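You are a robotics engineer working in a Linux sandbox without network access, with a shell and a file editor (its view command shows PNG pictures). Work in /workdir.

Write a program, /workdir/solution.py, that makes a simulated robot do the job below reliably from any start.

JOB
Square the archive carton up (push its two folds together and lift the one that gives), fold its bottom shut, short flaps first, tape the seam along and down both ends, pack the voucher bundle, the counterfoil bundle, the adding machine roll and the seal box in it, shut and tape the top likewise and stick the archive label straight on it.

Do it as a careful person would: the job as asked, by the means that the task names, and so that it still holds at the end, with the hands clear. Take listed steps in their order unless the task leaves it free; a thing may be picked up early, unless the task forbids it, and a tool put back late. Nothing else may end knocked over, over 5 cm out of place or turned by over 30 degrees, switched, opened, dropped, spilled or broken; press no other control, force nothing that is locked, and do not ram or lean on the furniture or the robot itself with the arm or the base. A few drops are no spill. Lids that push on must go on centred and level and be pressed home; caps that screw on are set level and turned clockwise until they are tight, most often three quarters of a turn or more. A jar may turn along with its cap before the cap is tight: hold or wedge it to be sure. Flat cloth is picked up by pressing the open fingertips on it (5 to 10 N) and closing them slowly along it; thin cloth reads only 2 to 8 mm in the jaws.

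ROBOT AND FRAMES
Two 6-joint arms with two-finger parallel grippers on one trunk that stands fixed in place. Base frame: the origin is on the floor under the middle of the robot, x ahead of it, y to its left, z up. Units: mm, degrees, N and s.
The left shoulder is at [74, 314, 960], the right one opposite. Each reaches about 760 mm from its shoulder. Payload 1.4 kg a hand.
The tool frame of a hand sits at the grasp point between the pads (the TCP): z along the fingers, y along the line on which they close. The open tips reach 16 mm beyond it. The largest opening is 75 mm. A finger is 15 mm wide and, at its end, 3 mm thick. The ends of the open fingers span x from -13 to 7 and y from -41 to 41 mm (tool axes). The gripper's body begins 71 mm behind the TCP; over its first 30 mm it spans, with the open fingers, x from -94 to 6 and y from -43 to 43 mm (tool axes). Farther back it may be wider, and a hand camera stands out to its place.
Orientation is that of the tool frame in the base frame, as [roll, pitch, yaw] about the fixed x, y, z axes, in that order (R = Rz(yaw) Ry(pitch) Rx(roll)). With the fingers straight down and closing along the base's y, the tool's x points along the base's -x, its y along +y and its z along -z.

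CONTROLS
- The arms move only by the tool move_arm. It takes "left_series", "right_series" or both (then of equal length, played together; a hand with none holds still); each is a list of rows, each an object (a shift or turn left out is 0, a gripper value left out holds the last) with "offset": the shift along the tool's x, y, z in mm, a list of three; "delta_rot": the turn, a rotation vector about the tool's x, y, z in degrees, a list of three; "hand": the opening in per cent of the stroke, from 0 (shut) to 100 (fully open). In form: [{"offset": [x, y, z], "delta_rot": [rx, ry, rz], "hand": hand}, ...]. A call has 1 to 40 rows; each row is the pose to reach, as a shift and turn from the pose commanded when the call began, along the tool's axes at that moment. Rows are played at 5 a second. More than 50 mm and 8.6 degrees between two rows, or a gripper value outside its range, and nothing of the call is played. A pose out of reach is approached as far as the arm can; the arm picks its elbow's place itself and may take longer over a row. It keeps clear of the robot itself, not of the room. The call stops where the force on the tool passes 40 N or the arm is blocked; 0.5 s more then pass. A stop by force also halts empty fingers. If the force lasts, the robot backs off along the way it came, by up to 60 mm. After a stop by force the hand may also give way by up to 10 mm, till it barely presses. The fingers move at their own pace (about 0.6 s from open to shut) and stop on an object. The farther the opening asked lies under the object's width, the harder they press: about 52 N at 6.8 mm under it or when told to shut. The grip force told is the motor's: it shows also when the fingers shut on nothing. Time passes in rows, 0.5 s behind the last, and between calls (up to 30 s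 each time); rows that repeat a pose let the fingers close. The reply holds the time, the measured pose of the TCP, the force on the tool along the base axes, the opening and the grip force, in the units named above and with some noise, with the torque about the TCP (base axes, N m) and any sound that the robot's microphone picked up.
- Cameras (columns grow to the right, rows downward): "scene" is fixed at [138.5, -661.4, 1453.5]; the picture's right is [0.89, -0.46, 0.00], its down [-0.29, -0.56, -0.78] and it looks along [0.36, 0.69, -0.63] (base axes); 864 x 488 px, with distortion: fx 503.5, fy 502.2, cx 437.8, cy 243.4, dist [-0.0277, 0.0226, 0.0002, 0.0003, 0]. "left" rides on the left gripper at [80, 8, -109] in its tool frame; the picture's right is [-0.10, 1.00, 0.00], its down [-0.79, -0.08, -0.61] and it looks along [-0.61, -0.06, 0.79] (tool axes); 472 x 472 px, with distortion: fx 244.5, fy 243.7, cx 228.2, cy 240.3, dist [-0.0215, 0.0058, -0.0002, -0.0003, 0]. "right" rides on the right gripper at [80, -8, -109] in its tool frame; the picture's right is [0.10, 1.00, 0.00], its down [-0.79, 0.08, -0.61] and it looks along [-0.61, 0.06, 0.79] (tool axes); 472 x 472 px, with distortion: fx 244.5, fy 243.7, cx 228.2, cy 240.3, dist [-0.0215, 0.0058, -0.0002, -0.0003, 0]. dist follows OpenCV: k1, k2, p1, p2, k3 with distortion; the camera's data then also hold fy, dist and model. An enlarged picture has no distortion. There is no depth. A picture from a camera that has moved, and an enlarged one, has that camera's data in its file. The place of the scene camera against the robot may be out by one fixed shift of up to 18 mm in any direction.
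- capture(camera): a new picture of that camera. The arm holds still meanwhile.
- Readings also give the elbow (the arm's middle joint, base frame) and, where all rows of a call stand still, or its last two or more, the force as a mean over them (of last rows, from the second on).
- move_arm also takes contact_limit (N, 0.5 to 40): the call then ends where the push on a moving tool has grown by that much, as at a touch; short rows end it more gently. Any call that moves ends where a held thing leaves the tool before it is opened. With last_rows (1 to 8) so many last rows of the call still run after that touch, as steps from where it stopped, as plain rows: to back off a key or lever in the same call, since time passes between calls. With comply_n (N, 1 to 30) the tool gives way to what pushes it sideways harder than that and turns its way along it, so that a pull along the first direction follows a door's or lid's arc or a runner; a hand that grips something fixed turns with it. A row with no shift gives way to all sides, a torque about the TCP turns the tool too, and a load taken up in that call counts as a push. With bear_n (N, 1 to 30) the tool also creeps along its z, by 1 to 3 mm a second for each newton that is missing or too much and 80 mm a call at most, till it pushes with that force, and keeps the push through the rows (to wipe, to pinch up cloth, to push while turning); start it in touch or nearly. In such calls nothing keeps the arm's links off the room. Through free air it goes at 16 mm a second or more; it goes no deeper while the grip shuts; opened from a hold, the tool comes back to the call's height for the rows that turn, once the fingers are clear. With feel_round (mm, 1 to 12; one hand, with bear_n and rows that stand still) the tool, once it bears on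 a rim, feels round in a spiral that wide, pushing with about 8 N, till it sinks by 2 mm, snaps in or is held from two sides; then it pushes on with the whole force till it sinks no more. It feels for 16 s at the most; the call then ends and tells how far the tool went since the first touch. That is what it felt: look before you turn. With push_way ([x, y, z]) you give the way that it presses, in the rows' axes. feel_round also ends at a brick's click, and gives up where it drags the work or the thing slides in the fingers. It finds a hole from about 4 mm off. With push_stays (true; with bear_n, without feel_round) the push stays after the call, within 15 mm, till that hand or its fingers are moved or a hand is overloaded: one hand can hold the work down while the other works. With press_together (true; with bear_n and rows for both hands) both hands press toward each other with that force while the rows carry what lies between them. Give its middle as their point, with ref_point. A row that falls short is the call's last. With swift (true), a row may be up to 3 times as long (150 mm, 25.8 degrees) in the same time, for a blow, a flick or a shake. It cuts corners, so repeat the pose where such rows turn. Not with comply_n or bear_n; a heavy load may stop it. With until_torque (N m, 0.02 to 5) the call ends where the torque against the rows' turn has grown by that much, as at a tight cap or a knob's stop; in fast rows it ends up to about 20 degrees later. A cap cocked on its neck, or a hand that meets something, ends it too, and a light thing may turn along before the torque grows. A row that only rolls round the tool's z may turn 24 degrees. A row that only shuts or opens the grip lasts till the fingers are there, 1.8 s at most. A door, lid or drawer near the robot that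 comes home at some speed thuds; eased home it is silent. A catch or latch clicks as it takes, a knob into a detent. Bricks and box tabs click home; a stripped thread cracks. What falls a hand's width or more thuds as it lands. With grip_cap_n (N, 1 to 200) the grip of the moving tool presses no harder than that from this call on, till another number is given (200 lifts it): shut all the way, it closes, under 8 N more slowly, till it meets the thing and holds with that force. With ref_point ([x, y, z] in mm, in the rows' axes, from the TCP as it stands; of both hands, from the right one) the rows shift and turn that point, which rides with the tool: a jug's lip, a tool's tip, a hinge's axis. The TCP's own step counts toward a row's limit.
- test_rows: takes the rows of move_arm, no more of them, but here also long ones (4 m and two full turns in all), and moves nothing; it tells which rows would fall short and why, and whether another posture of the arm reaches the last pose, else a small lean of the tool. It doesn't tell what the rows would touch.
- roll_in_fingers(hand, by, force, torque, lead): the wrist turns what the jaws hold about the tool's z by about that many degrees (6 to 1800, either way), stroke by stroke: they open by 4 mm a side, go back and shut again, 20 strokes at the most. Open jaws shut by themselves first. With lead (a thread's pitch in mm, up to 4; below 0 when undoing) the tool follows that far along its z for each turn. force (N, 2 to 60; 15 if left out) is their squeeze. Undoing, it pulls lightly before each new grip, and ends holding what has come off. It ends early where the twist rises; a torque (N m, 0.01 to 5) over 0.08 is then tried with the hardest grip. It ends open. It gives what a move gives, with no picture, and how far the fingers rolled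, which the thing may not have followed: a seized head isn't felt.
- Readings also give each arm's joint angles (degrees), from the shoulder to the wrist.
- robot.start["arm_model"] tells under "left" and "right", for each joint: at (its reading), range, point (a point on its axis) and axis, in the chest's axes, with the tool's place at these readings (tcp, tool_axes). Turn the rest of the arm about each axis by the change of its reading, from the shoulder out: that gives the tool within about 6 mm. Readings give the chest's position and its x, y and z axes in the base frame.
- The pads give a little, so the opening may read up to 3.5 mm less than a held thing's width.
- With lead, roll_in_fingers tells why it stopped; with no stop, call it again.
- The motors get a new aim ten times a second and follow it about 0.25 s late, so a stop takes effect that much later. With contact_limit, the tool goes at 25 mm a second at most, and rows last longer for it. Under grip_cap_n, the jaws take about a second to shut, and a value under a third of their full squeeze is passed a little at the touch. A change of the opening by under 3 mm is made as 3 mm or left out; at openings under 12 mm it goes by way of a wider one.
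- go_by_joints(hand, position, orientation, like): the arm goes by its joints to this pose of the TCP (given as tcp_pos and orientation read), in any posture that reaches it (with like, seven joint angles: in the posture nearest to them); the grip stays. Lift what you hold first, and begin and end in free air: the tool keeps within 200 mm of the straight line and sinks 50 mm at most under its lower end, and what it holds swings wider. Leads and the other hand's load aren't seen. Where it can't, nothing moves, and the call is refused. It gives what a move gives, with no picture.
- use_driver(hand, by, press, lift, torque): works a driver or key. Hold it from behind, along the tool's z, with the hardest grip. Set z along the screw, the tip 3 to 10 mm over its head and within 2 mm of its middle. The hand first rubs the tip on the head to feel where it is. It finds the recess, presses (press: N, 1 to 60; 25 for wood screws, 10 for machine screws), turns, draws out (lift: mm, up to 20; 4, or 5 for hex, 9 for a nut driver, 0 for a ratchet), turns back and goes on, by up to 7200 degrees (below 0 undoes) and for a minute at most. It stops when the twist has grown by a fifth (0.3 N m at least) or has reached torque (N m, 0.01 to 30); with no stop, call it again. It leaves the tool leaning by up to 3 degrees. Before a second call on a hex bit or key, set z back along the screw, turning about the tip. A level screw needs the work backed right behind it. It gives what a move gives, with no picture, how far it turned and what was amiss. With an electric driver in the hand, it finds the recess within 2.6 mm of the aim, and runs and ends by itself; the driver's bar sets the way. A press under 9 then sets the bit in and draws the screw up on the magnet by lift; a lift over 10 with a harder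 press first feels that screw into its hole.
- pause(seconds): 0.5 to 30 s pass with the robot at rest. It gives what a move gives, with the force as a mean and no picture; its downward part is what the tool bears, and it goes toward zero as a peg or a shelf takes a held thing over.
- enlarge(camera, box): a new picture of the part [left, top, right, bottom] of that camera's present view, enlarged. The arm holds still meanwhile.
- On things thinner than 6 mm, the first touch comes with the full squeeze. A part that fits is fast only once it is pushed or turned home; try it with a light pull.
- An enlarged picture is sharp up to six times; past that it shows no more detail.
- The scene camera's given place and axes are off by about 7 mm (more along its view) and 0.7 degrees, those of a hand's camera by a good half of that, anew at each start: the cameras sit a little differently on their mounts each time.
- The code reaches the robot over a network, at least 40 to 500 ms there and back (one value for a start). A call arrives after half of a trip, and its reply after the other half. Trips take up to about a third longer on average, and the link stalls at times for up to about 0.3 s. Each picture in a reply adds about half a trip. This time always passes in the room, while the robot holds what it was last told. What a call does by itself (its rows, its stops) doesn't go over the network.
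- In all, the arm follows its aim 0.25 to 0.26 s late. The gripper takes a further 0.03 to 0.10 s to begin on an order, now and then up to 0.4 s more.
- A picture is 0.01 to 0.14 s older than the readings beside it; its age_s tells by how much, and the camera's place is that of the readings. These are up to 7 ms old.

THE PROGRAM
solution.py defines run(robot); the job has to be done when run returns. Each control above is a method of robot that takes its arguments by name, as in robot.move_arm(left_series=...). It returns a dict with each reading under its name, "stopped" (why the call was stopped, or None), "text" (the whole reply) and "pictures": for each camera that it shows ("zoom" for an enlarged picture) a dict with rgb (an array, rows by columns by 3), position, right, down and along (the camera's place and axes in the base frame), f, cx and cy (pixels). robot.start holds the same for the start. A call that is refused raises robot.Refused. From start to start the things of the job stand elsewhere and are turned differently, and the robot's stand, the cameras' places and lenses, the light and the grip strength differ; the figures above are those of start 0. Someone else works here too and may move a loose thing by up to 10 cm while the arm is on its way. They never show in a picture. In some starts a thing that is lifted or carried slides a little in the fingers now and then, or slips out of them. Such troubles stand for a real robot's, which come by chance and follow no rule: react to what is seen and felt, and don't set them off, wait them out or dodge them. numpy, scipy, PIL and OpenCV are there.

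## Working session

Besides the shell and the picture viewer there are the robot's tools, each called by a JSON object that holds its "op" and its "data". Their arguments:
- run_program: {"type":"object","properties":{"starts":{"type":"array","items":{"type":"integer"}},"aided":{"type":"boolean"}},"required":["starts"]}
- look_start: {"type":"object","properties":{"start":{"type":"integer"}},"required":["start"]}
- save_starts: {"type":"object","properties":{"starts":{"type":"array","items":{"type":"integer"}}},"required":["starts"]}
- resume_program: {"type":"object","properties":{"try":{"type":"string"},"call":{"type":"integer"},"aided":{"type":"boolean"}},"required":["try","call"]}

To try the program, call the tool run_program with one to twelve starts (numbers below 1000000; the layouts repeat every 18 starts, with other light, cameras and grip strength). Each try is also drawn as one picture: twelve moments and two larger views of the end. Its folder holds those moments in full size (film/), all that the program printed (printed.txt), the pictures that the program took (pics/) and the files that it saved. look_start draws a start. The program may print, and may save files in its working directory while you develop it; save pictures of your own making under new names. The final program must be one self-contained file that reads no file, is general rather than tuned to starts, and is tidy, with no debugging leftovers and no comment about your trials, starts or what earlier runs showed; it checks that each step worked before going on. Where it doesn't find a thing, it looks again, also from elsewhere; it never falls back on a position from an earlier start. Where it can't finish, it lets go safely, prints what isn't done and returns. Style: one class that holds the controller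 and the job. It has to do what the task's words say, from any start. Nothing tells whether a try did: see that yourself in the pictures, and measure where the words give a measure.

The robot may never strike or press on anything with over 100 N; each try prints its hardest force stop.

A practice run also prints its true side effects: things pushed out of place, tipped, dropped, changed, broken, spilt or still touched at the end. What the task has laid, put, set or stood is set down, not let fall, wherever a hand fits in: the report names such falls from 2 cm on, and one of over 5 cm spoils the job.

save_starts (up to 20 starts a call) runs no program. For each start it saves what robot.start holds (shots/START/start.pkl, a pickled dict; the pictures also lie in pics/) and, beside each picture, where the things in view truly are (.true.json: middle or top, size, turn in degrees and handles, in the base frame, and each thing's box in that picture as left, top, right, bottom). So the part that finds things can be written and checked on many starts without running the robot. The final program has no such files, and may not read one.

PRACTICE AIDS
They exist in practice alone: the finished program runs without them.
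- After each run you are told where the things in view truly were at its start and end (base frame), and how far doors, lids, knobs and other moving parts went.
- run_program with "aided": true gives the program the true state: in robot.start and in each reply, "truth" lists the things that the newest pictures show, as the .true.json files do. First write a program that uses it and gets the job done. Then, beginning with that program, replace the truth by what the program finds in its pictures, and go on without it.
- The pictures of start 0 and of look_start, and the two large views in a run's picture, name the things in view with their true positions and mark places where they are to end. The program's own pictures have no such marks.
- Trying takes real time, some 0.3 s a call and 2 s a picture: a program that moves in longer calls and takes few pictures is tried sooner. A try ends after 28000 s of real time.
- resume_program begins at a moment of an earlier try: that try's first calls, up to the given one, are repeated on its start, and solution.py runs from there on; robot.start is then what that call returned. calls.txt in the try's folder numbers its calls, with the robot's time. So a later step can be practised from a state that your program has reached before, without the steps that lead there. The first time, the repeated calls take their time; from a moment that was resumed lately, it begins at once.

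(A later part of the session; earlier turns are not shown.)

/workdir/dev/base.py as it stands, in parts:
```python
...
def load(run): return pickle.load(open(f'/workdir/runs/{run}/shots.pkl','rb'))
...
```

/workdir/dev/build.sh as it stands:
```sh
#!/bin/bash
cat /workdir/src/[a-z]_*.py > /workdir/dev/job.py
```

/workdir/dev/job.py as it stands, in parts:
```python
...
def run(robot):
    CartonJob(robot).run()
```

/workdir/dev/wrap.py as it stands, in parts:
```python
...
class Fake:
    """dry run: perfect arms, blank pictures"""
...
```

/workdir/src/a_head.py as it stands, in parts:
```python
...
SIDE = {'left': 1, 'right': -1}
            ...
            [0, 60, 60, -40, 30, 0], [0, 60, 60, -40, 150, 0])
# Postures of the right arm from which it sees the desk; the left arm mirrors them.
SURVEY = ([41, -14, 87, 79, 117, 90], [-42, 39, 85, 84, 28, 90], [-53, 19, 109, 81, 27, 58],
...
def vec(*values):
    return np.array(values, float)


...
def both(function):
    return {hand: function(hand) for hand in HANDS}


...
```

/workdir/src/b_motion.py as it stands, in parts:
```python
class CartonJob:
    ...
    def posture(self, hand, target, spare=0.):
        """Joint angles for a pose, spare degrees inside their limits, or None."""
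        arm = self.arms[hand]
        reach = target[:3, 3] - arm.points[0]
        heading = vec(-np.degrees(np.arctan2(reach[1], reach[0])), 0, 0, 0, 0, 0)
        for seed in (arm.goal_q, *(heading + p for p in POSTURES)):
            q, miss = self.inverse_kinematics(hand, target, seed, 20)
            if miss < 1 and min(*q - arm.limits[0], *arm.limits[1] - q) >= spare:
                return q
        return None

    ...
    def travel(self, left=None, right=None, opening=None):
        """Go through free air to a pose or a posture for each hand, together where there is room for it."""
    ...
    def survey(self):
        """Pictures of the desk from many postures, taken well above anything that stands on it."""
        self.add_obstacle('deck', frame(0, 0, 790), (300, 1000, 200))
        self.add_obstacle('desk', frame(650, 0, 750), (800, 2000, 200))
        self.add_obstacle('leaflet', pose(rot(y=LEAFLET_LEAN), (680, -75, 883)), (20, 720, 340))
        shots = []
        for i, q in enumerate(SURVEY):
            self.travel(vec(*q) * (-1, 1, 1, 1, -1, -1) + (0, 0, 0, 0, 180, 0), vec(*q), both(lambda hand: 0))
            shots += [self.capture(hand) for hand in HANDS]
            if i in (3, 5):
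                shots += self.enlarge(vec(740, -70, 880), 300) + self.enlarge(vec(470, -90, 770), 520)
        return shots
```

```bash
cd /workdir; python3 -c "
import pickle,numpy as np
np.set_printoptions(suppress=True,precision=2,linewidth=150)
s=pickle.load(open('shots/16/start.pkl','rb'))
for h in ('left','right'):
    m=s['arm_model'][h]
    print(h)
    for k in m: print(k,np.array(m[k]))
print(s.keys())
"; cat dev/design.py; cat dev/kin.py | head -60
```

```text
left
at [-39.15   3.93   0.   101.01  74.57  90.5  -39.22]
range [[-148.  173.]
 [ -88.  118.]
 [   0.    0.]
 [   2.  175.]
 [ -88.   88.]
 [   2.  178.]
 [-118.  118.]]
point [[ 60.  300.  -40.9]
 [ 75.5 312.6   0. ]
 [ 75.5 312.6   0. ]
 [ 89.5 324.  263.4]
 [285.1 483.2 258.2]
 [316.2 508.6 184.6]
 [285.6 484.1 148.9]]
axis [[ 0.    0.   -1.  ]
 [-0.63  0.78  0.  ]
 [ 0.    0.    0.  ]
 [-0.63  0.78  0.  ]
 [-0.63  0.78  0.  ]
 [ 0.78  0.63  0.01]
 [-0.   -0.01  1.  ]]
slides [False False False False False False False]
tcp [241.8 485.7  17.9]
tool_axes [[-1.    0.   -0.  ]
 [ 0.    1.    0.01]
 [ 0.    0.01 -1.  ]]
right
at [-27.26   4.96   0.   100.19  74.44  90.59 -27.14]
range [[-148.  173.]
 [ -88.  118.]
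 [   0.    0.]
 [   2.  175.]
 [ -88.   88.]
 [   2.  178.]
 [-118.  118.]]
point [[  60.  -300.   -40.9]
 [  77.8 -309.1    0. ]
 [  77.8 -309.1    0. ]
 [  98.1 -319.6  263. ]
 [ 322.3 -435.1  256.9]
 [ 357.8 -453.5  183.1]
 [ 322.8 -435.8  147.6]]
axis [[ 0.    0.    1.  ]
 [ 0.46  0.89  0.  ]
 [ 0.    0.    0.  ]
 [ 0.46  0.89  0.  ]
 [ 0.46  0.89  0.  ]
 [-0.89  0.46 -0.01]
 [ 0.   -0.01 -1.  ]]
slides [False False False False False False False]
tcp [ 279.  -437.3   16.5]
tool_axes [[-1.    0.   -0.  ]
 [ 0.    1.   -0.01]
 [ 0.   -0.01 -1.  ]]
dict_keys(['stopped', 'text', 'time', 'left_tcp_pos', 'left_orientation', 'left_wrist_force', 'left_wrist_torque', 'left_opening', 'left_finger_force', 'left_joint angles', 'left_elbow', 'right_tcp_pos', 'right_orientation', 'right_wrist_force', 'right_wrist_torque', 'right_opening', 'right_finger_force', 'right_joint angles', 'right_elbow', 'chest position', 'chest axes', 'pictures', 'arm_model'])
import sys; sys.path.insert(0,'/workdir/dev')
from steps import *
c=Ctl(Fake(16),None,None); h='right'; a=c.arm[h]; rng=np.random.default_rng(3)
st=c.robot.start; pic=dict(st['pictures'][h]); MC=inv(c.read[h])@camT(pic)
c.box('table',(725,0,770),(800,2000,140)); c.box('deck',(0,0,790),(300,1000,200))
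c.boxes['leaf']=(T(rv([0,36,0]),V(745-67,-75,883)),V(10,360,170))
u,v=np.meshgrid(np.linspace(-200,200,9),np.linspace(0,320,7))
def leaf(y): return np.c_[648+v.ravel()*.588,y+u.ravel(),750+v.ravel()*.809]
def seen(C,X):
    p=dict(pic,C=C); w=proj(p,X); d=X-C[:3,3]
    return ((d@C[:3,2]>0)&(w[:,0]>0)&(w[:,0]<472)&(w[:,1]>0)&((w[:,1]<200)|((w[:,1]<380)&(abs(w[:,0]-240)>170))))
def J(q,cam):
    def f(x):
        M=T(np.eye(3),x[6:9])@a.fk(q+x[:6]+FLEX*a.tau(q)*x[15])
        return M@MC@small(x[9:15]) if cam else M
    M0=f(np.zeros(16)); out=[]
    for e in np.eye(16):
        M=f(e*.01); out.append(np.r_[logr(M[:3,:3]@M0[:3,:3].T),M[:3,3]-M0[:3,3]]*100)
    return np.array(out).T
cands=[]
while len(cands)<900:
    q=rng.uniform([-60,-25,25,-70,25,-112],[65,70,150,85,155,112]); M=a.fk(q); C=M@MC
    if not(930<M[2,3] and C[2,3]<1270 and 150<C[0,3]<540 and C[1,3]>-600): continue
    B=a.balls(q,75)
    if (B[:,1]+B[:,3]).max()>-25 or c.clear(h,q,75)[0]<60: continue
    f=min(seen(C,leaf(y)).mean() for y in (-190,0,190))
    n=V(-.809,0,.588); d=unit(C[:3,3]-V(745,-75,883))
    desk=seen(C,np.array([(x,y,770) for x in (350,450,550) for y in range(-500,301,100)],float)).mean()
    if f<.22 or d@n<.55 or seen(C,leaf(-75)).mean()<.5: continue
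    cands.append((q,J(q,1),f,desk,C))
work=[]
for p,R in [((420,-80,850),ori(90,38)),((420,-80,920),ori(90,38,180)),((480,-270,765),ori(0,10)),((360,-140,880),ori(70,65)),((540,-420,795),ori(0,5,90)),((370,-400,840),ori(0,50,-90)),((430,-20,900),ori(60,50,60)),((560,-100,1020),ori(60,85,90))]:
    q,e=a.ik(tp(R,p)); 
    if e<1: work.append(J(q,0)[3:])
print(len(work))
W=np.vstack(work); P=np.diag(1/np.r_[[1,1,1,2.5,2.5,2.5],[8]*3,[.4]*3,[3]*3,.3]**2); S=1/V(.1,.1,.1,1,1,1)[:,None]
Hs=[(k[1]*S).T@(k[1]*S) for k in cands]
cost=lambda H:np.trace(W@np.linalg.solve(H,W.T))/len(work)
for N in (6,8,10):
    sel=list(rng.choice(len(cands),N))
    for it in range(3):
        for i in range(N):
            H=P+sum(Hs[k] for j,k in enumerate(sel) if j!=i); sel[i]=int(np.argmin([cost(H+Hk)*(1-.15*cands[k][3]-.1*cands[k][2])+9*(k in sel[:i]+sel[i+1:]) for k,Hk in enumerate(Hs)]))
    print(N,np.sqrt(cost(P+sum(Hs[k] for k in sel))))
    if N==8:
        for k in sel: print(cands[k][0].round().astype(int).tolist(),round(cands[k][2],2),round(cands[k][3],2),cands[k][4][:3,3].round())
import numpy as np, cv2
from scipy.spatial.transform import Rotation as Rot
def rpy(o): return Rot.from_euler('xyz',o,degrees=True).as_matrix()
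def rv(v): return cv2.Rodrigues(np.radians(np.asarray(v,float)))[0]
def logr(R):
    v=np.array([R[2,1]-R[1,2],R[0,2]-R[2,0],R[1,0]-R[0,1]])/2; s=np.linalg.norm(v); c=(np.trace(R)-1)/2
    if c<-0.99: return np.degrees(Rot.from_matrix(R).as_rotvec())
    return np.degrees(v*(np.arctan2(s,c)/s if s>1e-12 else 1))
def T(R,p):
    M=np.eye(4); M[:3,:3]=R; M[:3,3]=p; return M
def inv(M):
    R=M[:3,:3].T; return T(R,-R@M[:3,3])
def cross(a,b): return np.array([a[1]*b[2]-a[2]*b[1],a[2]*b[0]-a[0]*b[2],a[0]*b[1]-a[1]*b[0]])
def small(v): return T(rv(v[:3]),v[3:])
FLEX=np.array([0,.06,.08,.3,.6,0])
class Arm:
    def __init__(s,start,side):
        m=start['arm_model'][side]; k=[0,1,3,4,5,6]
        C=np.array(start['chest position'])
        s.at=np.array(m['at'])[k]; s.rng=np.array(m['range'])[k]
        s.pt=np.array(m['point'])[k]+C; s.ax=np.array(m['axis'])[k]; s.ax/=np.linalg.norm(s.ax,axis=1)[:,None]
        R=np.array(m['tool_axes']).T; u,_,vt=np.linalg.svd(R)
        s.M=T(u@vt,np.array(m['tcp'])+C); s.off=np.zeros(6); s.mount=np.eye(4); s.base=np.zeros(3)
    def frames(s,q):
        G=np.eye(4); out=[]
        for i in range(6):
            R=rv(s.ax[i]*(q[i]-s.at[i])); G=G@T(R,s.pt[i]-R@s.pt[i]); out.append(G)
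        return out
    def fk(s,q): return s.frames(q)[-1]@s.M
    def tau(a,q):
        G=a.frames(q); P=lambda i,p:G[i][:3,:3]@p+G[i][:3,3]
        ms=[(1,(a.pt[1]+a.pt[2])/2,1.5),(2,(a.pt[2]+a.pt[3])/2,1.0),(3,(a.pt[3]+a.pt[4])/2,.45),(4,a.pt[5],.4),(5,a.pt[5]+a.M[:3,2]*50,.7)]
        t=np.zeros(6); mom=np.zeros(3); mass=0
        for l,p,m in ms[::-1]:
            mom=mom+m*P(l,p); mass+=m
            t[l]=cross((mom-mass*P(l,a.pt[l]))/1000,[0,0,-9.81])@(G[l][:3,:3]@a.ax[l])
        return t
    def bend(s,q): return s.off+FLEX*s.tau(q)
    def true(s,q,read): return T(np.eye(3),s.base)@s.fk(q+s.bend(q))@inv(s.fk(q))@read
    def ik(arm,M,q0=None,it=40):
        """motor angles for the true pose M"""
        q=np.array([0,30,70,60,90,0.] if q0 is None else q0,float); P=M[:3,3]-arm.base
        for k in range(it):
            if k<2 or k%3==0: b=arm.bend(q)
            G=arm.frames(q+b); F=G[-1]@arm.M
            e=np.r_[P-F[:3,3],np.radians(logr(M[:3,:3]@F[:3,:3].T))*200]
            if np.linalg.norm(e)<0.05: break
            J=np.zeros((6,6))
            for i in range(6):
                a=G[i][:3,:3]@arm.ax[i]; p=G[i][:3,:3]@arm.pt[i]+G[i][:3,3]
                J[:3,i]=cross(a,F[:3,3]-p); J[3:,i]=a*200
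            dq=np.degrees(np.linalg.solve(J.T@J+4*np.eye(6),J.T@e)); dq*=min(1,25/np.abs(dq).max())
            q=np.clip(q+dq,arm.rng[:,0],arm.rng[:,1])
        return q,np.linalg.norm(e)
    def fkt(s,q): return T(np.eye(3),s.base)@s.fk(q+s.bend(q))
    def margin(s,q): return min((q-s.rng[:,0]).min(),(s.rng[:,1]-q).min())
    def jac(s,q,at=(0,0,0)):
        G=s.frames(q); F=G[-1]@s.M; P=F[:3,:3]@np.array(at,float)+F[:3,3]; J=np.zeros((6,6))
        for i in range(6):
            a=G[i][:3,:3]@s.ax[i]; J[:3,i]=cross(a,P-G[i][:3,:3]@s.pt[i]-G[i][:3,3])/1000; J[3:,i]=a
```

```bash
cd /workdir; cat dev/steps.py
```

```text
from base import *
SG={'left':1,'right':-1}
def square(c):
    def R(p,psi=0,t=2,o=.15,d=12):
        r=np.radians(psi); k=(-(2+d)*np.sin(r),(3+.29*d)*np.cos(r),14-d)
        return turn(tip(p,(o,0,-1),(-np.cos(r),-np.sin(r),0),k),(-t,0,0),p)
    def L(p,t=30,w=3): return turn(tip(p,(0.1,0,-1),(-1,0,0),(3,w,15)),(-t,0,0),p)
    def arc(a):
        r=np.radians(a); K=V(480,-116,753)+153*V(0,-np.cos(r),np.sin(r))+V(0,0,3)
        return R(K,np.interp(a,[35,70],[0,85]),np.interp(a,[14,60,85,110,150],[2,2,14,14,0]),.15+a/400,np.interp(a,[14,45,90,150],[11,16,20,20]))
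    c.go(left=L((480,120,900)),right=R((480,-286,900)),hand={'left':0,'right':0})
    c.move(left=[L((480,120,770)),L((480,120,750))],right=[R((480,-286,780)),R((480,-286,762))])
    c.move(left=L((480,107,750)),right=R((480,-272,762)),speed=25,push={'left':(0,-5,-1),'right':(0,5,0)},hold=3)
    c.move(right=R((480,-268,797)),speed=25)
    c.move(left=c.goal['left'],right=c.goal['right'],push={'left':(0,-26,-1),'right':(0,26,-2)},least=10)
    last=14
    for a,H,Vv in ((25,14,4),(40,9,4),(70,6,8),(88,3.5,14)):
        c.move(left=c.goal['left'],right=[arc(x) for x in np.linspace(last,a,4)[1:]],speed=70,push={'left':(0,-H*.6,-1),'right':(0,H,-Vv)}); last=a
    c.move(left=[L((480,125,760)),L((470,190,900))],push=False)
    c.go(left=tip((400,280,950),(.3,0,-1)))
    for a,H,Vv in ((100,1,13),(115,0,7),(132,0,6)):
        c.move(right=[arc(x) for x in np.linspace(last,a,4)[1:]],speed=70,push={'right':(0,H,-Vv)}); last=a
    c.status(a,'right'); c.angles(); c.call('pause',seconds=6)
    c.move(right=[arc(x) for x in (115,100)]+[shift(arc(90),(0,-30,30))],speed=80,push=False); c.angles('free')
def clamp(h,C,pitch,out=0,g=29,yaw=0,flip=0):
    R=rv([0,0,yaw]); n=R@V(0,-SG[h],0); f=np.radians(pitch); p=R@V(np.sin(f),0,-np.cos(f)); g=np.radians(g)
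    return tip(V(*C)-n*(112+out),np.cos(g)*n+np.sin(g)*p,(np.sin(g)*n-np.cos(g)*p)*(1-2*flip),(-2,0,14) if flip else (7,0,14))
def both(f): return {h:f(h) for h in SIDES}
def cen(c,d=(477,0)): return V(*c.truth.get('archive carton',{'centre':d})['centre'][:2],0)
def shortflap(h,C,a,zh,r=52,lean=30):
    s=SG[h]; a=np.radians(a); l=np.radians(lean); p=C+V(0,s*(111.5-r*np.sin(a)+3*np.cos(a)),zh+r*np.cos(a)+3*np.sin(a))
    return tip(p,(.2,-s*np.sin(l),-np.cos(l)),(0,s,0),(0,0,14))
def pinch(h,P,pitch,psi=15,yaw=0):
    """tool pinching a long flap at P; flap runs along y, pitch 90 = lying, 0 = upright"""
    s=SG[h]; f=np.radians(pitch); a=V(np.sin(f),0,-np.cos(f)); b=V(0,s,0); p=np.radians(psi); R=rv([0,0,yaw])
    return pose(P,R@(np.cos(p)*a-np.sin(p)*b),R@(np.sin(p)*a+np.cos(p)*b))
def room16(c):
    c.box('table',(725,0,700),(800,2000,100)); c.box('deck',(0,0,790),(300,1000,200)); c.box('feeder',(439,-400,799),(120,118,76))
    c.box('gun',(550,-490,790),(120,340,60)); c.box('leaflet',(690,0,850),(100,400,200))
    c.box('goods',(495,275,775),(240,150,50),-9)
def flap(C,n,half,zh,a,r,side=0):
    """point on a flap's outer face and its inward normal; n = outward wall normal"""
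    a=np.radians(a); n=V(*n); out=n*np.cos(a)+V(0,0,np.sin(a)); up=V(0,0,np.cos(a))-n*np.sin(a)
    return C+n*half+V(0,0,zh)+up*r+out*2.5+side*V(-n[1],n[0],0),-out
def hinge(a,k=.007,f=.09): return f+k*min(a,40)
def gunpose(C,psi,s,z,lam):
    return T(rv([0,0,psi]),C)@T(rv([-lam,0,0])@np.array([[0,0,-1],[0,-1,0],[-1,0,0.]]),(0,s,z))
def grasp(beta=0,u=-193): b=np.radians(beta); return pose((u,32,4),(np.sin(b),0,-np.cos(b)),(1,0,0))
def view(c,h,X,cam,spread=40,want=20):
    """reachable, clear tool pose whose camera stands near cam and sees X in the free half of its picture"""
    rng=np.random.default_rng(1); o='left' if h=='right' else 'right'; other=c.arm[o].balls(c.qg[o],c.open[o]); best=None
    for i in range(250):
        p=V(*cam)+rng.normal(0,spread,3); up=rng.normal(0,1,3)
        z=unit(X-p); x=unit(up-z*(up@z)); M=pose((0,0,0),z,x)@T(rv([0,rng.uniform(5,25),0]),np.zeros(3)); M[:3,3]=p-M[:3,:3]@V(80,0,-109)
        d=np.linalg.norm(p-V(*cam))
        if best and d>best[0]: continue
        q,e=c.arm[h].ik(M,it=15)
        if e<1 and c.arm[h].margin(q)>4 and c.clear(h,q,c.open[h],other)[0]>want: best=(d,M)
    return best[1]
def ori(az,lean,roll=0): return rv([0,0,az])@rv([0,-lean,0])@np.diag([-1.,1,-1])@rv([0,0,roll])
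def tp(R,p,k=(0,0,14)): return T(R,np.asarray(p,float)-R@V(*k))
def frame(C,psi,z=0): return T(rv([0,0,psi]),(C[0],C[1],z))
def boxat(c):
    t=c.truth['archive carton']; psi=t['yaw']+90; return V(*t['centre'][:2],0)+rv([0,0,psi])@V(76,0,0),psi
EDGES=np.vstack([np.linspace(V(*a)*(1,s,1),V(*b)*(1,s,1),40) for s in (1,-1) for a,b in (((7,3,15),(7,20,-60)),((-2,3,14),(-57,12,-40)))])
def touch(R,p,n,out=0):
    """shut fingers with the tip at p (z below the top edge), moved along n till they just touch the wall"""
    M=tp(R,p); P=at(M,EDGES); n=V(*n); return shift(M,n*(out-((P-p)@n)[P[:,2]<0].min()))
def swivel(c,C,p0,p1,top):
    if p1>p0: L={'left':lambda o:touch(ori(-75,36,-15),V(77,80,-28),(1,0,0),o),'right':lambda o:touch(ori(15,30,0),V(-77,-85,-28),(-1,0,0),o)}
    else: L={'left':lambda o:touch(ori(-60,28,-25),V(55,113,-28),(0,1,0),o),'right':lambda o:touch(ori(15,22,15),V(-55,-113,-28),(0,-1,0),o)}
    c.box('carton',frame(C,0,750+(top+48-750)/2)[:3,3],(156,230,top+48-750),p0)
    c.go(**both(lambda h:shift(frame(C,p0,top)@L[h](22),(0,0,60))),hand={'left':0,'right':0}); del c.boxes['carton']
    c.move(**both(lambda h:[frame(C,p0,top)@L[h](o) for o in (18,3)]),speed=100)
    c.move(**both(lambda h:[frame(C,p,top)@L[h](0) for p in np.linspace(p0,p1,7)]),speed=60); c.status('turned'); c.angles()
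    c.move(**both(lambda h:[frame(C,p1,top)@L[h](20),shift(frame(C,p1,top)@L[h](30),(0,0,70))])); c.angles()
G0=T(np.array([[0,1,0],[-1,0,0],[0,0,1.]]),V(510,-613,791))
def fetch(c,C,psi,top,G0=G0):
    K=frame(C,psi,top); S=lambda z,y=40:K@tp(ori(-90,48),(0,y,z),(4,0,14)); g=G0@grasp(); hgt=top-750
    c.box('carton',C+V(0,0,750+(hgt+48)/2),(156,230,hgt+48),psi)
    c.go(left=S(75),right=shift(g,(0,0,70)),hand={'left':80,'right':55}); del c.boxes['carton']
    c.move(right=g,speed=80); c.grip('right',0)
    c.move(left=S(32),speed=60,push={'left':(0,0,-3)})
    c.move(left=S(2),speed=40,push={'left':(0,0,-15)}); c.status('straddle','left'); c.angles()
    c.box('carton',C+V(0,0,750+hgt/2),(156,230,hgt),psi)
    GT=grasp(); a=c.arm['right']; a.weight=3.9; a.com=at(inv(GT),(-125,45,0)); a.point=at(inv(GT),(0,0,0))
    c.move(right=[shift(g,(0,0,40)),turn(shift(g,(-10,0,130)),(0,-25,0))],speed=100)
    del c.boxes['gun']; a.load=np.c_[at(inv(GT),[(0,0,-12),(0,0,12),(-12,24,0),(-105,57,0),(-240,32,0),(-280,32,0),(-50,20,0)]),[16,16,14,54,22,25,26]]
    c.go(right=gunpose(C,psi,-165,top-18,-8)@GT); c.status('there','right'); c.angles()
def roller(c,C,psi,top):
    K=frame(C,psi,top); R=K[:3,:3]; GT=grasp()
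    def to(s,z,lam,F,n=None,look=0):
        n!=-1 and c.firm('right',None if n is None else R[:,n]); c.move(right=gunpose(C,psi,s,top+z,lam)@GT,speed=40,spin=20,push={'right':R@V(0,*F)},least=3)
        M=inv(K)@c.pos['right']@inv(GT); b=boxat(c); c.log((s,z,lam),'roller',M[:3,3],'u',M[:3,0]*57.3,'box',(b[0]-C)[:2],b[1])
        if look: c.shot('left')
        return M[:3,3]
    return to
def lay(c,C,psi,top):
    to=roller(c,C,psi,top); K=frame(C,psi,top); R=K[:3,:3]; Y,Z=1,2; c.boxes.pop('carton',0)
    to(-140,-50,-8,(0,0)); to(-135,-50,-8,(0,0)); to(-124,-50,-8,(4,0))
    for z in (-33,-16,-2): to(-124,z,-8,(4,0),Y)
    to(-122,14,-4,(0.5,0),Y); to(-108,15.5,0,(1,-1)); to(-100,12.5,0,(1,-6))
    for s in (-70,-42,-14): to(s,12.5,0,(1,-6),Z)
    H=lambda z:K@tp(ori(-152,48,-75),(58,40,z))
    c.move(left=shift(c.goal['left'],R@V(20,20,30)),push={'left':(0,0,0)},hand={'left':0})
    c.move(left=H(25)); c.move(left=H(1),push={'left':(0,0,-15)},speed=50); c.status('hold','left')
    for s,lam in ((16,3),(46,8),(76,15),(106,22)): to(s,12.5,lam,(0.5,-6),Z)
    to(116,14,26,(0,0)); to(129,6,32,(0,0)); to(129,-6,38,(0,0)); to(125,-8,40,(-4,0),look=1)
def stow(c,C,psi,top,G0=G0):
    g=G0@grasp(); hgt=top-750; a=c.arm['right']
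    c.move(left=[shift(c.goal['left'],(0,0,15)),shift(c.goal['left'],(0,40,70))],push={'left':(0,0,0)})
    c.box('carton',C+V(0,0,750+hgt/2),(156,230,hgt),psi); c.want['right']=np.zeros(6)
    c.go(right=turn(shift(g,(-10,0,130)),(0,-25,0)))
    c.move(right=[shift(g,(0,0,40)),shift(g,(0,0,12))],speed=100); c.status('over','right')
    c.move(right=shift(g,(0,0,-1)),speed=30); a.weight=0; a.load=(); a.point=(0,0,12)
    c.move(right=g,least=3); c.status('laid','right'); c.grip('right',55)
    c.move(right=shift(g,(0,0,70))); c.box('gun',(550,-490,790),(120,340,60)); c.log(c.truth['red tape gun'])
def tumble(c,C,X=430):
    P=C+V(-58,0,880); p0=55; Z=lambda t:750+130*np.cos(np.radians(t))+134*np.sin(np.radians(t))
    def K(P,t,o=0):
        p=p0-t; g=min(24,np.degrees(np.arcsin(min(1,.22/np.cos(np.radians(p))))))
        return dict(left=clamp('left',P,p,o,g,0,1),right=clamp('right',P,55,o,23,0,1))
    c.box('carton',C+V(0,0,834),(156,230,168))
    c.go(**K(P,0,25),hand={'left':62,'right':0}); del c.boxes['carton']
    c.move(**K(P,0,1),speed=60)
    c.move(**K(P,0),push={'left':(0,-10,.5),'right':(0,10,.5)},least=4); c.status('clamped'); c.angles()
    for t,x,up in ((0,P[0],18),(20,P[0]+10,18),(45,X-25,18),(70,X,18),(84,X,12),(84,X,0),(86,X,-3)):
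        c.move(**K(V(x,C[1],Z(t)+up),t),speed=70,spin=25); c.status(t); c.angles()
    c.move(**K(V(X,C[1],Z(90)),86),push=False,least=3); c.angles()
    c.move(**K(V(X,C[1],Z(90)+8),80,20)); c.angles()
def upend(c,C,L,X,Y,yaw=0):
    """C centre of the lying walls; L pinch to far end; X,Y target centre"""
    h='left'; P=C+rv([0,0,yaw])@V(-105,55,908); hgt=156
    c.box('carton',C+V(L/2-113,0,750+hgt/2),(L+14,230,hgt),yaw)
    c.go(left=local(pinch(h,P,78,yaw=yaw),(0,0,-45)),hand={h:45}); del c.boxes['carton']
    c.move(left=pinch(h,P,78,yaw=yaw),speed=100); c.grip(h,0); c.status('pinched',h); c.angles()
    arc=lambda t,up=0:V(X-79+151*np.sin(np.radians(t))-L*np.cos(np.radians(t)),Y+55,750+L*np.sin(np.radians(t))+151*np.cos(np.radians(t))+up)
    for t,k in ((12,0),(30,.25),(50,.6),(70,1)):
        p=arc(t,22); p[:2]=P[:2]*(1-k)+arc(70)[:2]*k
        c.move(left=pinch(h,p,90-t,yaw=yaw*(1-k)),speed=80,spin=30); c.status(t,h); c.angles()
    c.move(left=pinch(h,arc(72,-2),18),speed=30); c.status('down',h); c.angles()
    c.grip(h,30); c.angles()
    c.move(left=[pinch(h,arc(t),18) for t in (78,84,90)],speed=40); c.status('flat',h); c.angles()
    c.move(left=[shift(c.goal[h],(-8,5,25)),shift(pinch(h,arc(90),30),(-20,20,70))]); c.angles()
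def upright(c,h,p,az,k=(0,0,0)):
    a=c.arm[h]; out=np.degrees(np.arctan2(p[1]-a.pt[0][1],p[0]-a.pt[0][0]))
    for pitch in range(0,40,2):
        R=rv([0,0,out])@rv([0,-pitch,0])@rv([0,0,az-out])@np.diag([1.,-1,-1]); M=tp(R,p,k)
        for q0 in ([0,40,90,0,90,80],[0,40,90,0,90,-80]):
            q,e=a.ik(M,q0)
            if e<1 and a.margin(q)>2 and a.ik(local(M,(0,0,-50)),q)[1]<1: return M,q,pitch
def pack(c,C,psi):
    h='left'; a=c.arm[h]; K=frame(C,psi)
    for name,x,floor,turnby in (('voucher bundle',26,757,0),('counterfoil bundle',-28,757,0),('adding machine roll',26,785,0),('seal box',-28,781,90)):
        t=c.truth[name]; size=V(*t['size']); P=V(*t['centre']); yaw=t['yaw']+turnby
        if turnby: size=size[[1,0,2]]
        p=P+V(0,0,size[2]/2-3); opts=[o for o in (upright(c,h,p,yaw+d) for d in (0,180)) if o]; G,q,pitch=max(opts,key=lambda o:a.margin(o[1])-o[2]*9+min(0,118-abs(o[1][5])-10))
        c.box('carton',C+V(0,0,834),(156,230,168),psi)
        c.go(left=local(G,(0,0,-60)),hand={h:min(100,(size[1]+18)/.75)})
        c.move(left=G,speed=80); c.grip(h,0,grip_cap_n=14); c.status(name,h)
        a.weight=1; corners=at(inv(G)@frame(P,yaw,P[2]),[size/2*(i,j,k) for i in (-1,1) for j in (-1,1) for k in (-1,1)]); a.load=np.c_[corners,[4]*8]
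        c.move(left=local(G,(0,0,-60)),speed=100)
        M,q,pitch=upright(c,h,at(K,(x,0,floor+size[2]+4)),psi+90)
        M=shift(M,(0,0,floor+2-at(M,corners)[:,2].min())); q=a.ik(M,q)[0]
        B=a.balls(q,size[1]+8); B=B[B[:,2]-B[:,3]<920]; Q=at(inv(K),B[:,:3]); lo,hi=(Q-B[:,3:]).min(0),(Q+B[:,3:]).max(0)
        M=shift(M,K[:3,1]*-(lo[1]+hi[1])/2); c.log('pitch',pitch,'extent',lo,hi)
        ups=[]
        for z in (50,100,150,190):
            ups.append(upright(c,h,M[:3,3]+V(0,0,z),psi+90)[0])
        c.go(left=ups[-1]); del c.boxes['carton']
        c.move(left=ups[-2::-1]+[shift(M,(0,0,10))],speed=120); c.move(left=M,speed=40); c.status('in',h); c.angles()
        c.grip(h,(c.open[h]+9)/.75); a.weight=0; a.load=()
        c.move(left=[shift(M,(0,0,25))]+ups[:3],speed=150); c.log(c.truth[name]['centre'],c.truth[name]['yaw'],c.truth[name]['tilt']); c.angles()
def plough(h,C,zh,a,y=0):
    N={'left':-1,'right':1}
    b=np.radians(min(a,50)); k=max(0,a-50)/40; p=V(76*np.sin(b),76*np.cos(b))-(V(26,15) if h=='left' else V(22,18)); p=p+(V(52,2)-p)*k
    P=C+V(N[h]*(76-p[0]),y+SG[h]*(2-11*(1-k)),zh+p[1]); M=pinch('right',V(0,0,0),35,50)
    return tip(P,(0,-.766,-.643),(-1,0,0),(0,0,14)) if h=='left' else tip(P,M[:3,2],M[:3,0],(0,0,14))
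def ploughF(h,a): return V(SG[h]*np.interp(a,[0,20,50,90],[2,3,3,0]),0,-np.interp(a,[0,20,50,90],[2,3.5,4,8]))
def topfold(c,C,zh=839):
    def S(h,a):
        p,n=flap(C+V(-25*(h=='left')*min(1,a/60),0,0),(0,SG[h],0),111.5,zh,a,58)
        return tp(ori(-76,38) if h=='left' else ori(103,45,180),p)
    F=lambda h,a:flap(C,(0,SG[h],0),111.5,zh,a,58)[1]*hinge(a)/.058
    c.box('carton',C+V(0,0,834),(156,230,168))
    c.go(**both(lambda h:shift(S(h,0),(0,SG[h]*30,0))),hand={'left':0,'right':0}); del c.boxes['carton']
    c.move(**both(lambda h:S(h,0)),speed=60); last=0
    for a in (20,45,70,92):
        c.move(**both(lambda h:[S(h,x) for x in np.linspace(last,a,4)[1:]]),speed=50,push=both(lambda h:F(h,a))); last=a; c.angles(a)
    c.status(); c.move(left=S('left',97),right=shift(S('right',90),(0,50,0)),speed=50,push={'right':(0,1,-3)}); c.angles()
    c.move(right=shift(S('right',90),(0,104,-1)),speed=50,push={'right':(0,1,-4)}); c.status('bar'); c.angles()
    c.move(left=[S('left',70),shift(S('left',45),(0,30,40)),shift(S('left',45),(-30,70,70))],right=shift(S('right',90),(0,104,-2)),push={'left':(0,0,0),'right':(0,0,-6)}); c.status('alone','right'); c.angles()
    c.zoom(C+V(0,0,850),230,'bar')
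    L=lambda a,y=45:plough('left',C,zh+4,a,y)
    c.move(left=shift(L(0),(-10,0,22))); c.move(left=L(0),speed=60)
    for a in (15,35):
        c.move(left=L(a),speed=50,push={'left':ploughF('left',a)}); c.status(a,'left'); c.angles()
    c.zoom(C+V(0,0,850),230,'near')
    g=c.goal['right']; c.move(right=[shift(g,(5,-20,25)),shift(g,(10,-90,100))],push={'right':(0,0,0)},speed=100); c.angles('out')
    for a,y in ((55,30),(75,15),(90,0)):
        c.move(left=L(a,y),speed=50,push={'left':ploughF('left',a)*(1+(a==90)*.6)}); c.status(a,'left'); c.angles()
    R=lambda a:plough('right',C,zh+4,a)
    c.box('carton',C+V(0,0,834),(156,230,168)); c.go(right=shift(R(0),(10,0,22))); del c.boxes['carton']; c.move(right=R(0),speed=60)
    for a in (15,32,50,70,90):
        c.move(right=R(a),speed=50,push={'right':ploughF('right',a)}); c.status(a,'right'); c.angles()
    c.move(**both(lambda h:[plough(h,C,zh+4,x) for x in (70,50,35)]+[shift(plough(h,C,zh+4,35),(0,SG[h]*60,40))]),speed=100,push=False); c.angles('free')
    c.zoom(C+V(0,0,850),230,'free')
def pack(c,C,psi):
    h='left'; a=c.arm[h]; K=frame(C,psi)
    for name,x,y,off,lean,floor,turnby in (('voucher bundle',33,5,10,10,757,0),('counterfoil bundle',-25,5,10,-6,757,0),('adding machine roll',31,12,0,8,785,0),('seal box',-25,8,0,-5,781,90)):
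        t=c.truth[name]; size=V(*t['size']); P=V(*t['centre']); yaw=t['yaw']+turnby
        if turnby: size=size[[1,0,2]]
        opts=[o for o in (upright(c,h,P+V(0,0,size[2]/2-3)-rv([0,0,yaw+d])@V(off,0,0),yaw+d) for d in (0,180)) if o]; G,q,pitch=max(opts,key=lambda o:a.margin(o[1])-o[2]*9+min(0,118-abs(o[1][5])-10))
        c.box('carton',C+V(0,0,834),(156,230,168),psi)
        c.go(left=local(G,(0,0,-60)),hand={h:min(100,(size[1]+18)/.75)})
        c.move(left=G,speed=80); c.grip(h,0,grip_cap_n=14); c.status(name,h)
        a.weight=1; c.move(left=local(G,(0,0,-60)),speed=100)
        low=size[2]-3+size[1]/2*np.sin(np.radians(abs(lean)))
        M=lambda up:tilted(c,h,K@T(rv([0,-lean,0])@rv([0,0,90])@np.diag([1.,-1,-1]),V(x-min(up,80)*np.tan(np.radians(lean)),y,floor+low+up)),1)
        c.go(left=M(190+757-floor)); del c.boxes['carton']
        c.move(left=[M(u) for u in (150+757-floor,110,70,40,10)],speed=120); c.move(left=M(0),speed=40); c.status('in',h); c.angles()
        c.grip(h,(c.open[h]+9)/.75); a.weight=0
        c.move(left=[M(u) for u in (25,70,110,150+757-floor)],speed=150); c.log(c.truth[name]['centre'],c.truth[name]['yaw'],c.truth[name]['tilt']); c.angles()
    c.grip(h,0,grip_cap_n=200)
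def shortS(h,C,zh,a,x=0):
    p,n=flap(C+V(x,0,0),(0,SG[h],0),111.5,zh,a,58); l=np.radians(np.interp(a,[100,150],[38,14]))
    return tip(p,(.03,-SG[h]*np.sin(l),-np.cos(l)),(0,SG[h],0),(np.interp(a,[60,100],[0,5]),0,14))
def topfold(c,C,zh=839):
    S=lambda h,a:shortS(h,C,zh,a,-2)
    F=lambda h,a:flap(C,(0,SG[h],0),111.5,zh,a,58)[1]*(hinge(a)/.058 if a<110 else 3.5)
    c.box('carton',C+V(0,0,834),(156,230,168))
    c.go(**both(lambda h:shift(S(h,0),(0,SG[h]*30,0))),hand={'left':0,'right':0}); del c.boxes['carton']
    c.move(**both(lambda h:S(h,0)),speed=60); last=0
    for a in (20,45,70,92):
        c.move(**both(lambda h:[S(h,x) for x in np.linspace(last,a,4)[1:]]),speed=50,push=both(lambda h:F(h,a))); last=a
    c.angles(a); h='right'
    for a in (122,142,163):
        c.move(right=[S(h,x) for x in np.linspace(last,a,4)[1:]],speed=50,push={h:F(h,a)},hold=8*(a>150)); last=a; c.angles(a)
    c.status(); c.move(right=[S(h,x) for x in (140,120,100,80,55)]+[shift(S(h,55),(0,-40,50))],speed=100,push={h:(0,0,0)}); c.angles('free')
    L=lambda h,a:plough(h,C,zh+4,a,-10)
    for h in ('right','left'):
        if h=='left': c.move(left=[shift(c.goal['left'],(0,5,15)),shift(c.goal['left'],(0,30,70))],push={'left':(0,0,0)}); c.angles('left out')
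        c.box('carton',C+V(0,0,834),(156,230,168)); c.go(**{h:shift(L(h,0),(-10*SG[h],0,22))}); del c.boxes['carton']; c.move(**{h:L(h,0)},speed=60)
        for a in (15,32,50):
            c.move(**{h:L(h,a)},speed=50,push={h:ploughF(h,a)}); c.status(a,h); c.angles()
    for a in (70,90):
        c.move(**both(lambda h:L(h,a)),speed=50,push=both(lambda h:ploughF(h,a))); c.status(a); c.angles()
    c.zoom(C+V(0,0,850),230,'near'); c.call('pause',seconds=2)
    c.move(**both(lambda h:[L(h,x) for x in (70,50,35)]+[shift(L(h,35),(0,SG[h]*60,40))]),speed=100,push=False); c.angles('free')
    c.zoom(C+V(0,0,850),230,'free')
def tilted(c,h,M,say=0):
    a=c.arm[h]; p=M[:3,3]; out=unit((p-a.pt[0])*(1,1,0)); q=None
    for pitch in range(0,50,2):
        N=turn(M,np.cross(out,(0,0,1))*pitch); q,e=a.ik(N,q)
        if e<1 and a.margin(q)>1:
            if say and pitch: c.log('tilt',p,pitch)
            return N
def tape(c,C,psi,top,look=0):
    K=frame(C,psi,top); R=K[:3,:3]; Y,Z=1,2; c.boxes.pop('carton',0); W=122; E=109.5
    to=roller(c,C,psi,top)
    to(-W-18,-50,-8,(0,0)); to(-W-10,-50,-8,(0,0)); to(-W,-50,-8,(1.5,0)); d=to(-W,-50,-8,(5.5,0),Y)[1]+W; d=np.clip(d,-10,10); c.log('d',d)
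    C=C+R[:,1]*d; K=frame(C,psi,top); to=roller(c,C,psi,top)
    for z in (-34,-19,-6): to(-W,z,-8,(5.5,0),Y)
    to(-W,-4,-8,(.5,0),-1); to(-W-2,18,-4,(0,0),-1); to(-E+4,19,0,(0,0)); to(-E+5,12.5,0,(0,-1.5)); to(-E+6,12.5,0,(0,-6),Z,look)
    for s in (-72,-42,-12): to(s,12.5,0,(1,-6),Z)
    H=lambda z:K@tp(ori(-152,48,-75),(58,40,z))
    c.move(left=shift(c.goal['left'],R@V(20,20,30)),push={'left':(0,0,0)},hand={'left':0})
    c.move(left=H(25)); c.move(left=H(1),speed=50,push={'left':(0,0,-2)}); c.move(left=H(1),push={'left':(0,0,-15)},least=3); c.status('hold','left')
    for s,lam in ((18,3),(48,8),(76,18),(88,32),(95,47),(101,47),(E-4,47)): to(s,12.5,lam,(0,-5.5),Z)
    to(E-2,12.5,47,(0,-1),-1)
    for s in (W,W+6,W+12,W+18):
        if to(s,-2,47,(0,-.5),-1)[2]<0: break
    to(W+2,-8,47,(-2,0),-1); to(W+2,-10,47,(-6,0),Y,look)
    for z in (-22,-34,-46): to(W+2,z,47,(-6,0),Y)
    to(W+2,-46,38,(-3,0),Y); to(W+4,-46,30,(-1,0),Y,look)
    to(W+30,-30,30,(0,0),-1); to(W+40,40,30,(0,0))
def boxup(c):
    t=c.truth['archive carton']; psi=t['yaw']+90; return V(*t['centre'][:2],0)-rv([0,0,psi])@V(76,2.9,0),psi
```

```bash
cd /workdir; python3 - <<'E'
s=open('src/b_motion.py').read()
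s=s.replace("heading = vec(-np.degrees(np.arctan2(reach[1], reach[0])), 0, 0, 0, 0, 0)","heading = vec(-SIDE[hand] * np.degrees(np.arctan2(reach[1], reach[0])), 0, 0, 0, 0, 0)")
s=s.replace("self.travel(vec(*q) * (-1, 1, 1, 1, -1, -1) + (0, 0, 0, 0, 180, 0), vec(*q), both(lambda hand: 0))","self.travel(vec(*q), vec(*q), both(lambda hand: 0))")
open('src/b_motion.py','w').write(s)
s=open('src/a_head.py').read()
s=s.replace("# Postures of the right arm from which it sees the desk; the left arm mirrors them.","# Postures from which either arm sees the desk.")
open('src/a_head.py','w').write(s)
E
bash dev/build.sh; mkdir -p /tmp/dry; cd /tmp/dry; python3 -c "
import sys; sys.path.insert(0,'/workdir'); import solution; from wrap import *
f=Fake(16); solution.run(f); print(f.t)"; cat log.txt
```

```text
48.199999999999996
[3 t=5 w=0] view l p [ 299.2  139.8 1127.6] lag [ 0.  0. -0.] 0.0 F [0. 0. 0.] op 0.0
[4 t=5 w=0] view r p [ 299.2 -139.5 1127.5] lag [ 0. -0. -0.] 0.0 F [0. 0. 0.] op 0.0
[6 t=12 w=0] view l p [445.9 422.4 972.3] lag [0. 0. 0.] 0.0 F [0. 0. 0.] op 0.0
[7 t=12 w=0] view r p [ 445.9 -422.2  972.3] lag [ 0. -0.  0.] 0.0 F [0. 0. 0.] op 0.0
[9 t=15 w=0] view l p [ 347.2  407.2 1012. ] lag [ 0. -0. -0.] 0.0 F [0. 0. 0.] op 0.0
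[10 t=15 w=0] view r p [ 347.2 -407.  1012. ] lag [ 0.  0. -0.] 0.0 F [0. 0. 0.] op 0.0
[12 t=24 w=0] view l p [ 265.1  249.6 1054. ] lag [ 0.  0. -0.] 0.0 F [0. 0. 0.] op 0.0
[13 t=24 w=0] view r p [ 265.1 -249.3 1053.9] lag [ 0. -0. -0.] 0.0 F [0. 0. 0.] op 0.0
[17 t=32 w=0] view l p [504.7 287.6 977.3] lag [0. 0. 0.] 0.0 F [0. 0. 0.] op 0.0
[18 t=32 w=0] view r p [ 504.9 -287.4  977.2] lag [ 0. -0.  0.] 0.0 F [0. 0. 0.] op 0.0
[20 t=38 w=1] view l p [ 308.9  422.2 1136.9] lag [ 0.  0. -0.] 0.0 F [0. 0. 0.] op 0.0
[21 t=38 w=1] view r p [ 308.9 -422.1 1136.8] lag [ 0. -0. -0.] 0.0 F [0. 0. 0.] op 0.0
[25 t=42 w=1] view l p [366.4 292.5 927.1] lag [0. 0. 0.] 0.0 F [0. 0. 0.] op 0.0
[26 t=42 w=1] view r p [ 366.4 -292.3  927. ] lag [ 0. -0.  0.] 0.0 F [0. 0. 0.] op 0.0
[28 t=47 w=1] view l p [382.5 271.9 912.6] lag [ 0. -0. -0.] 0.0 F [0. 0. 0.] op 0.0
[29 t=47 w=1] view r p [ 382.5 -271.7  912.5] lag [ 0.  0. -0.] 0.0 F [0. 0. 0.] op 0.0
[30 t=47 w=1] MARK END
```

{"op": "run_program", "data": {"starts": [16,3], "aided": true}}

```text
start 16: the program ran to its end; ended at 52 s after 30 calls; force stops 0; side effects: none; picture: runs/073_start16/film.png
truly, at the start (base frame, mm): archive carton middle [480.0, -10.0, 752.0], turned -90.0 degrees; voucher bundle middle [394.0, 282.0, 776.0], turned -99.0 degrees; archive carton inside top [440.0, -10.0, 828.0], turned -90.0 degrees; counterfoil bundle middle [590.0, 251.0, 774.0], turned -99.0 degrees; adding machine roll middle [499.0, 310.0, 781.0], turned -99.0 degrees; seal box middle [485.0, 223.0, 777.0], turned -99.0 degrees; archive label middle [413.0, -400.0, 837.0], turned -90.0 degrees; label feeder middle [439.0, -400.0, 799.0], turned -90.0 degrees; tape board middle [495.0, -470.0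, 764.0], turned -90.0 degrees; red tape gun middle [559.0, -472.0, 791.0], turned -90.0 degrees; archive carton right bottom flap middle [400.0, -195.0, 754.0], turned to -0.0 degrees (shut 90.0, open 0.0); archive carton back bottom flap middle [396.0, -160.0, 761.0], turned to 0.0 degrees (shut 90.0, open 0.0); goods board middle [495.0, 266.0, 764.0], turned -99.0 degrees; archive carton back wall middle [480.0, -160.0, 761.0], turned to 178.0 degrees (shut 90.0, open 0.0)
truly, at the end (base frame, mm): archive carton middle [480.0, -10.0, 752.0], turned -90.0 degrees; voucher bundle middle [394.0, 282.0, 776.0], turned -99.0 degrees; archive carton inside top [440.0, -10.0, 828.0], turned -90.0 degrees; counterfoil bundle middle [590.0, 251.0, 774.0], turned -99.0 degrees; adding machine roll middle [499.0, 310.0, 781.0], turned -99.0 degrees; seal box middle [485.0, 223.0, 777.0], turned -99.0 degrees; archive label middle [413.0, -400.0, 837.0], turned -90.0 degrees; archive carton right bottom flap middle [400.0, -195.0, 754.0], turned to -0.0 degrees (shut 90.0, open 0.0); label feeder middle [439.0, -400.0, 799.0], turned -90.0 degrees; archive carton back bottom flap middle [396.0, -160.0, 761.0], turned to 0.0 degrees (shut 90.0, open 0.0); goods board middle [495.0, 266.0, 764.0], turned -99.0 degrees; archive carton back wall middle [480.0, -160.0, 761.0], turned to 178.0 degrees (shut 90.0, open 0.0); archive carton back top flap middle [564.0, -160.0, 761.0], turned to 0.0 degrees (shut 90.0, open 0.0); tape board middle [495.0, -470.0, 764.0], turned -90.0 degrees; archive carton left bottom flap middle [400.0, 25.0, 758.0], turned to 0.0 degrees (shut 90.0, open 0.0); archive carton left wall middle [480.0, 25.0, 758.0], turned to 2.0 degrees (shut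 90.0, open 0.0)
truly, parts that move: archive carton right bottom flap turns from 90 (shut) to 0 (open) degrees: -0 at the start, -0 to -0 on the way, -0 at the end; archive carton back bottom flap turns from 90 (shut) to 0 (open) degrees: 0 at the start, 0 to 0 on the way, 0 at the end; archive carton back wall turns from 90 (shut) to 0 (open) degrees: 178 at the start, 178 to 178 on the way, 178 at the end; archive carton left bottom flap turns from 90 (shut) to 0 (open) degrees: 0 at the start, 0 to 0 on the way, 0 at the end; archive carton front bottom flap turns from 90 (shut) to 0 (open) degrees: 0 at the start, 0 to 0 on the way, 0 at the end; archive carton left wall turns from 90 (shut) to 0 (open) degrees: 2 at the start, 2 to 2 on the way, 2 at the end; archive carton back top flap turns from 90 (shut) to 0 (open) degrees: 0 at the start, 0 to 0 on the way, 0 at the end; archive carton right wall turns from 90 (shut) to 0 (open) degrees: 2 at the start, 2 to 2 on the way, 2 at the end

start 3: the program ran to its end; ended at 42 s after 30 calls; force stops 0; side effects: none; picture: runs/073_start3/film.png
truly, at the start (base frame, mm): archive carton middle [383.0, 58.0, 752.0], turned -88.0 degrees; voucher bundle middle [343.0, 342.0, 776.0], turned -94.0 degrees; archive carton inside top [343.0, 57.0, 828.0], turned -88.0 degrees; counterfoil bundle middle [541.0, 328.0, 774.0], turned -94.0 degrees; adding machine roll middle [445.0, 379.0, 781.0], turned -94.0 degrees; seal box middle [439.0, 291.0, 777.0], turned -94.0 degrees; archive label middle [358.0, -317.0, 837.0], turned -90.0 degrees; label feeder middle [384.0, -317.0, 799.0], turned -90.0 degrees; tape board middle [440.0, -387.0, 764.0], turned -90.0 degrees; red tape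 gun middle [504.0, -388.0, 791.0], turned -90.0 degrees; archive carton right bottom flap middle [310.0, -130.0, 754.0], turned to -0.0 degrees (shut 90.0, open 0.0); archive carton right wall middle [390.0, -127.0, 754.0], turned to 2.0 degrees (shut 90.0, open 0.0); archive carton back bottom flap middle [305.0, -95.0, 761.0], turned to 0.0 degrees (shut 90.0, open 0.0); goods board middle [445.0, 335.0, 764.0], turned -94.0 degrees; archive carton back wall middle [389.0, -91.0, 761.0], turned to 178.0 degrees (shut 90.0, open 0.0); archive carton right top flap middle [470.0, -123.0, 754.0], turned to -0.0 degrees (shut 90.0, open 0.0)
truly, at the end (base frame, mm): archive carton middle [383.0, 58.0, 752.0], turned -88.0 degrees; voucher bundle middle [343.0, 342.0, 776.0], turned -94.0 degrees; archive carton inside top [343.0, 57.0, 828.0], turned -88.0 degrees; counterfoil bundle middle [541.0, 328.0, 774.0], turned -94.0 degrees; adding machine roll middle [445.0, 379.0, 781.0], turned -94.0 degrees; seal box middle [439.0, 291.0, 777.0], turned -94.0 degrees; archive label middle [358.0, -317.0, 837.0], turned -90.0 degrees; label feeder middle [384.0, -317.0, 799.0], turned -90.0 degrees; goods board middle [445.0, 335.0, 764.0], turned -94.0 degrees; tape board middle [440.0, -387.0, 764.0], turned -90.0 degrees; archive carton right wall middle [390.0, -127.0, 754.0], turned to 2.0 degrees (shut 90.0, open 0.0); red tape gun middle [504.0, -388.0, 791.0], turned -90.0 degrees; archive carton right bottom flap middle [310.0, -130.0, 754.0], turned to -0.0 degrees (shut 90.0, open 0.0); archive carton right top flap middle [470.0, -123.0, 754.0], turned to -0.0 degrees (shut 90.0, open 0.0); archive carton back wall middle [389.0, -91.0, 761.0], turned to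 178.0 degrees (shut 90.0, open 0.0); archive carton left wall middle [381.0, 94.0, 758.0], turned to 2.0 degrees (shut 90.0, open 0.0)
truly, parts that move: archive carton right bottom flap turns from 90 (shut) to 0 (open) degrees: -0 at the start, -0 to -0 on the way, -0 at the end; archive carton right wall turns from 90 (shut) to 0 (open) degrees: 2 at the start, 2 to 2 on the way, 2 at the end; archive carton back bottom flap turns from 90 (shut) to 0 (open) degrees: 0 at the start, 0 to 0 on the way, 0 at the end; archive carton back wall turns from 90 (shut) to 0 (open) degrees: 178 at the start, 178 to 178 on the way, 178 at the end; archive carton right top flap turns from 90 (shut) to 0 (open) degrees: -0 at the start, -0 to -0 on the way, -0 at the end; archive carton left bottom flap turns from 90 (shut) to 0 (open) degrees: 0 at the start, 0 to 0 on the way, 0 at the end; archive carton left wall turns from 90 (shut) to 0 (open) degrees: 2 at the start, 2 to 2 on the way, 2 at the end; archive carton front bottom flap turns from 90 (shut) to 0 (open) degrees: 0 at the start, 0 to 0 on the way, 0 at the end
```

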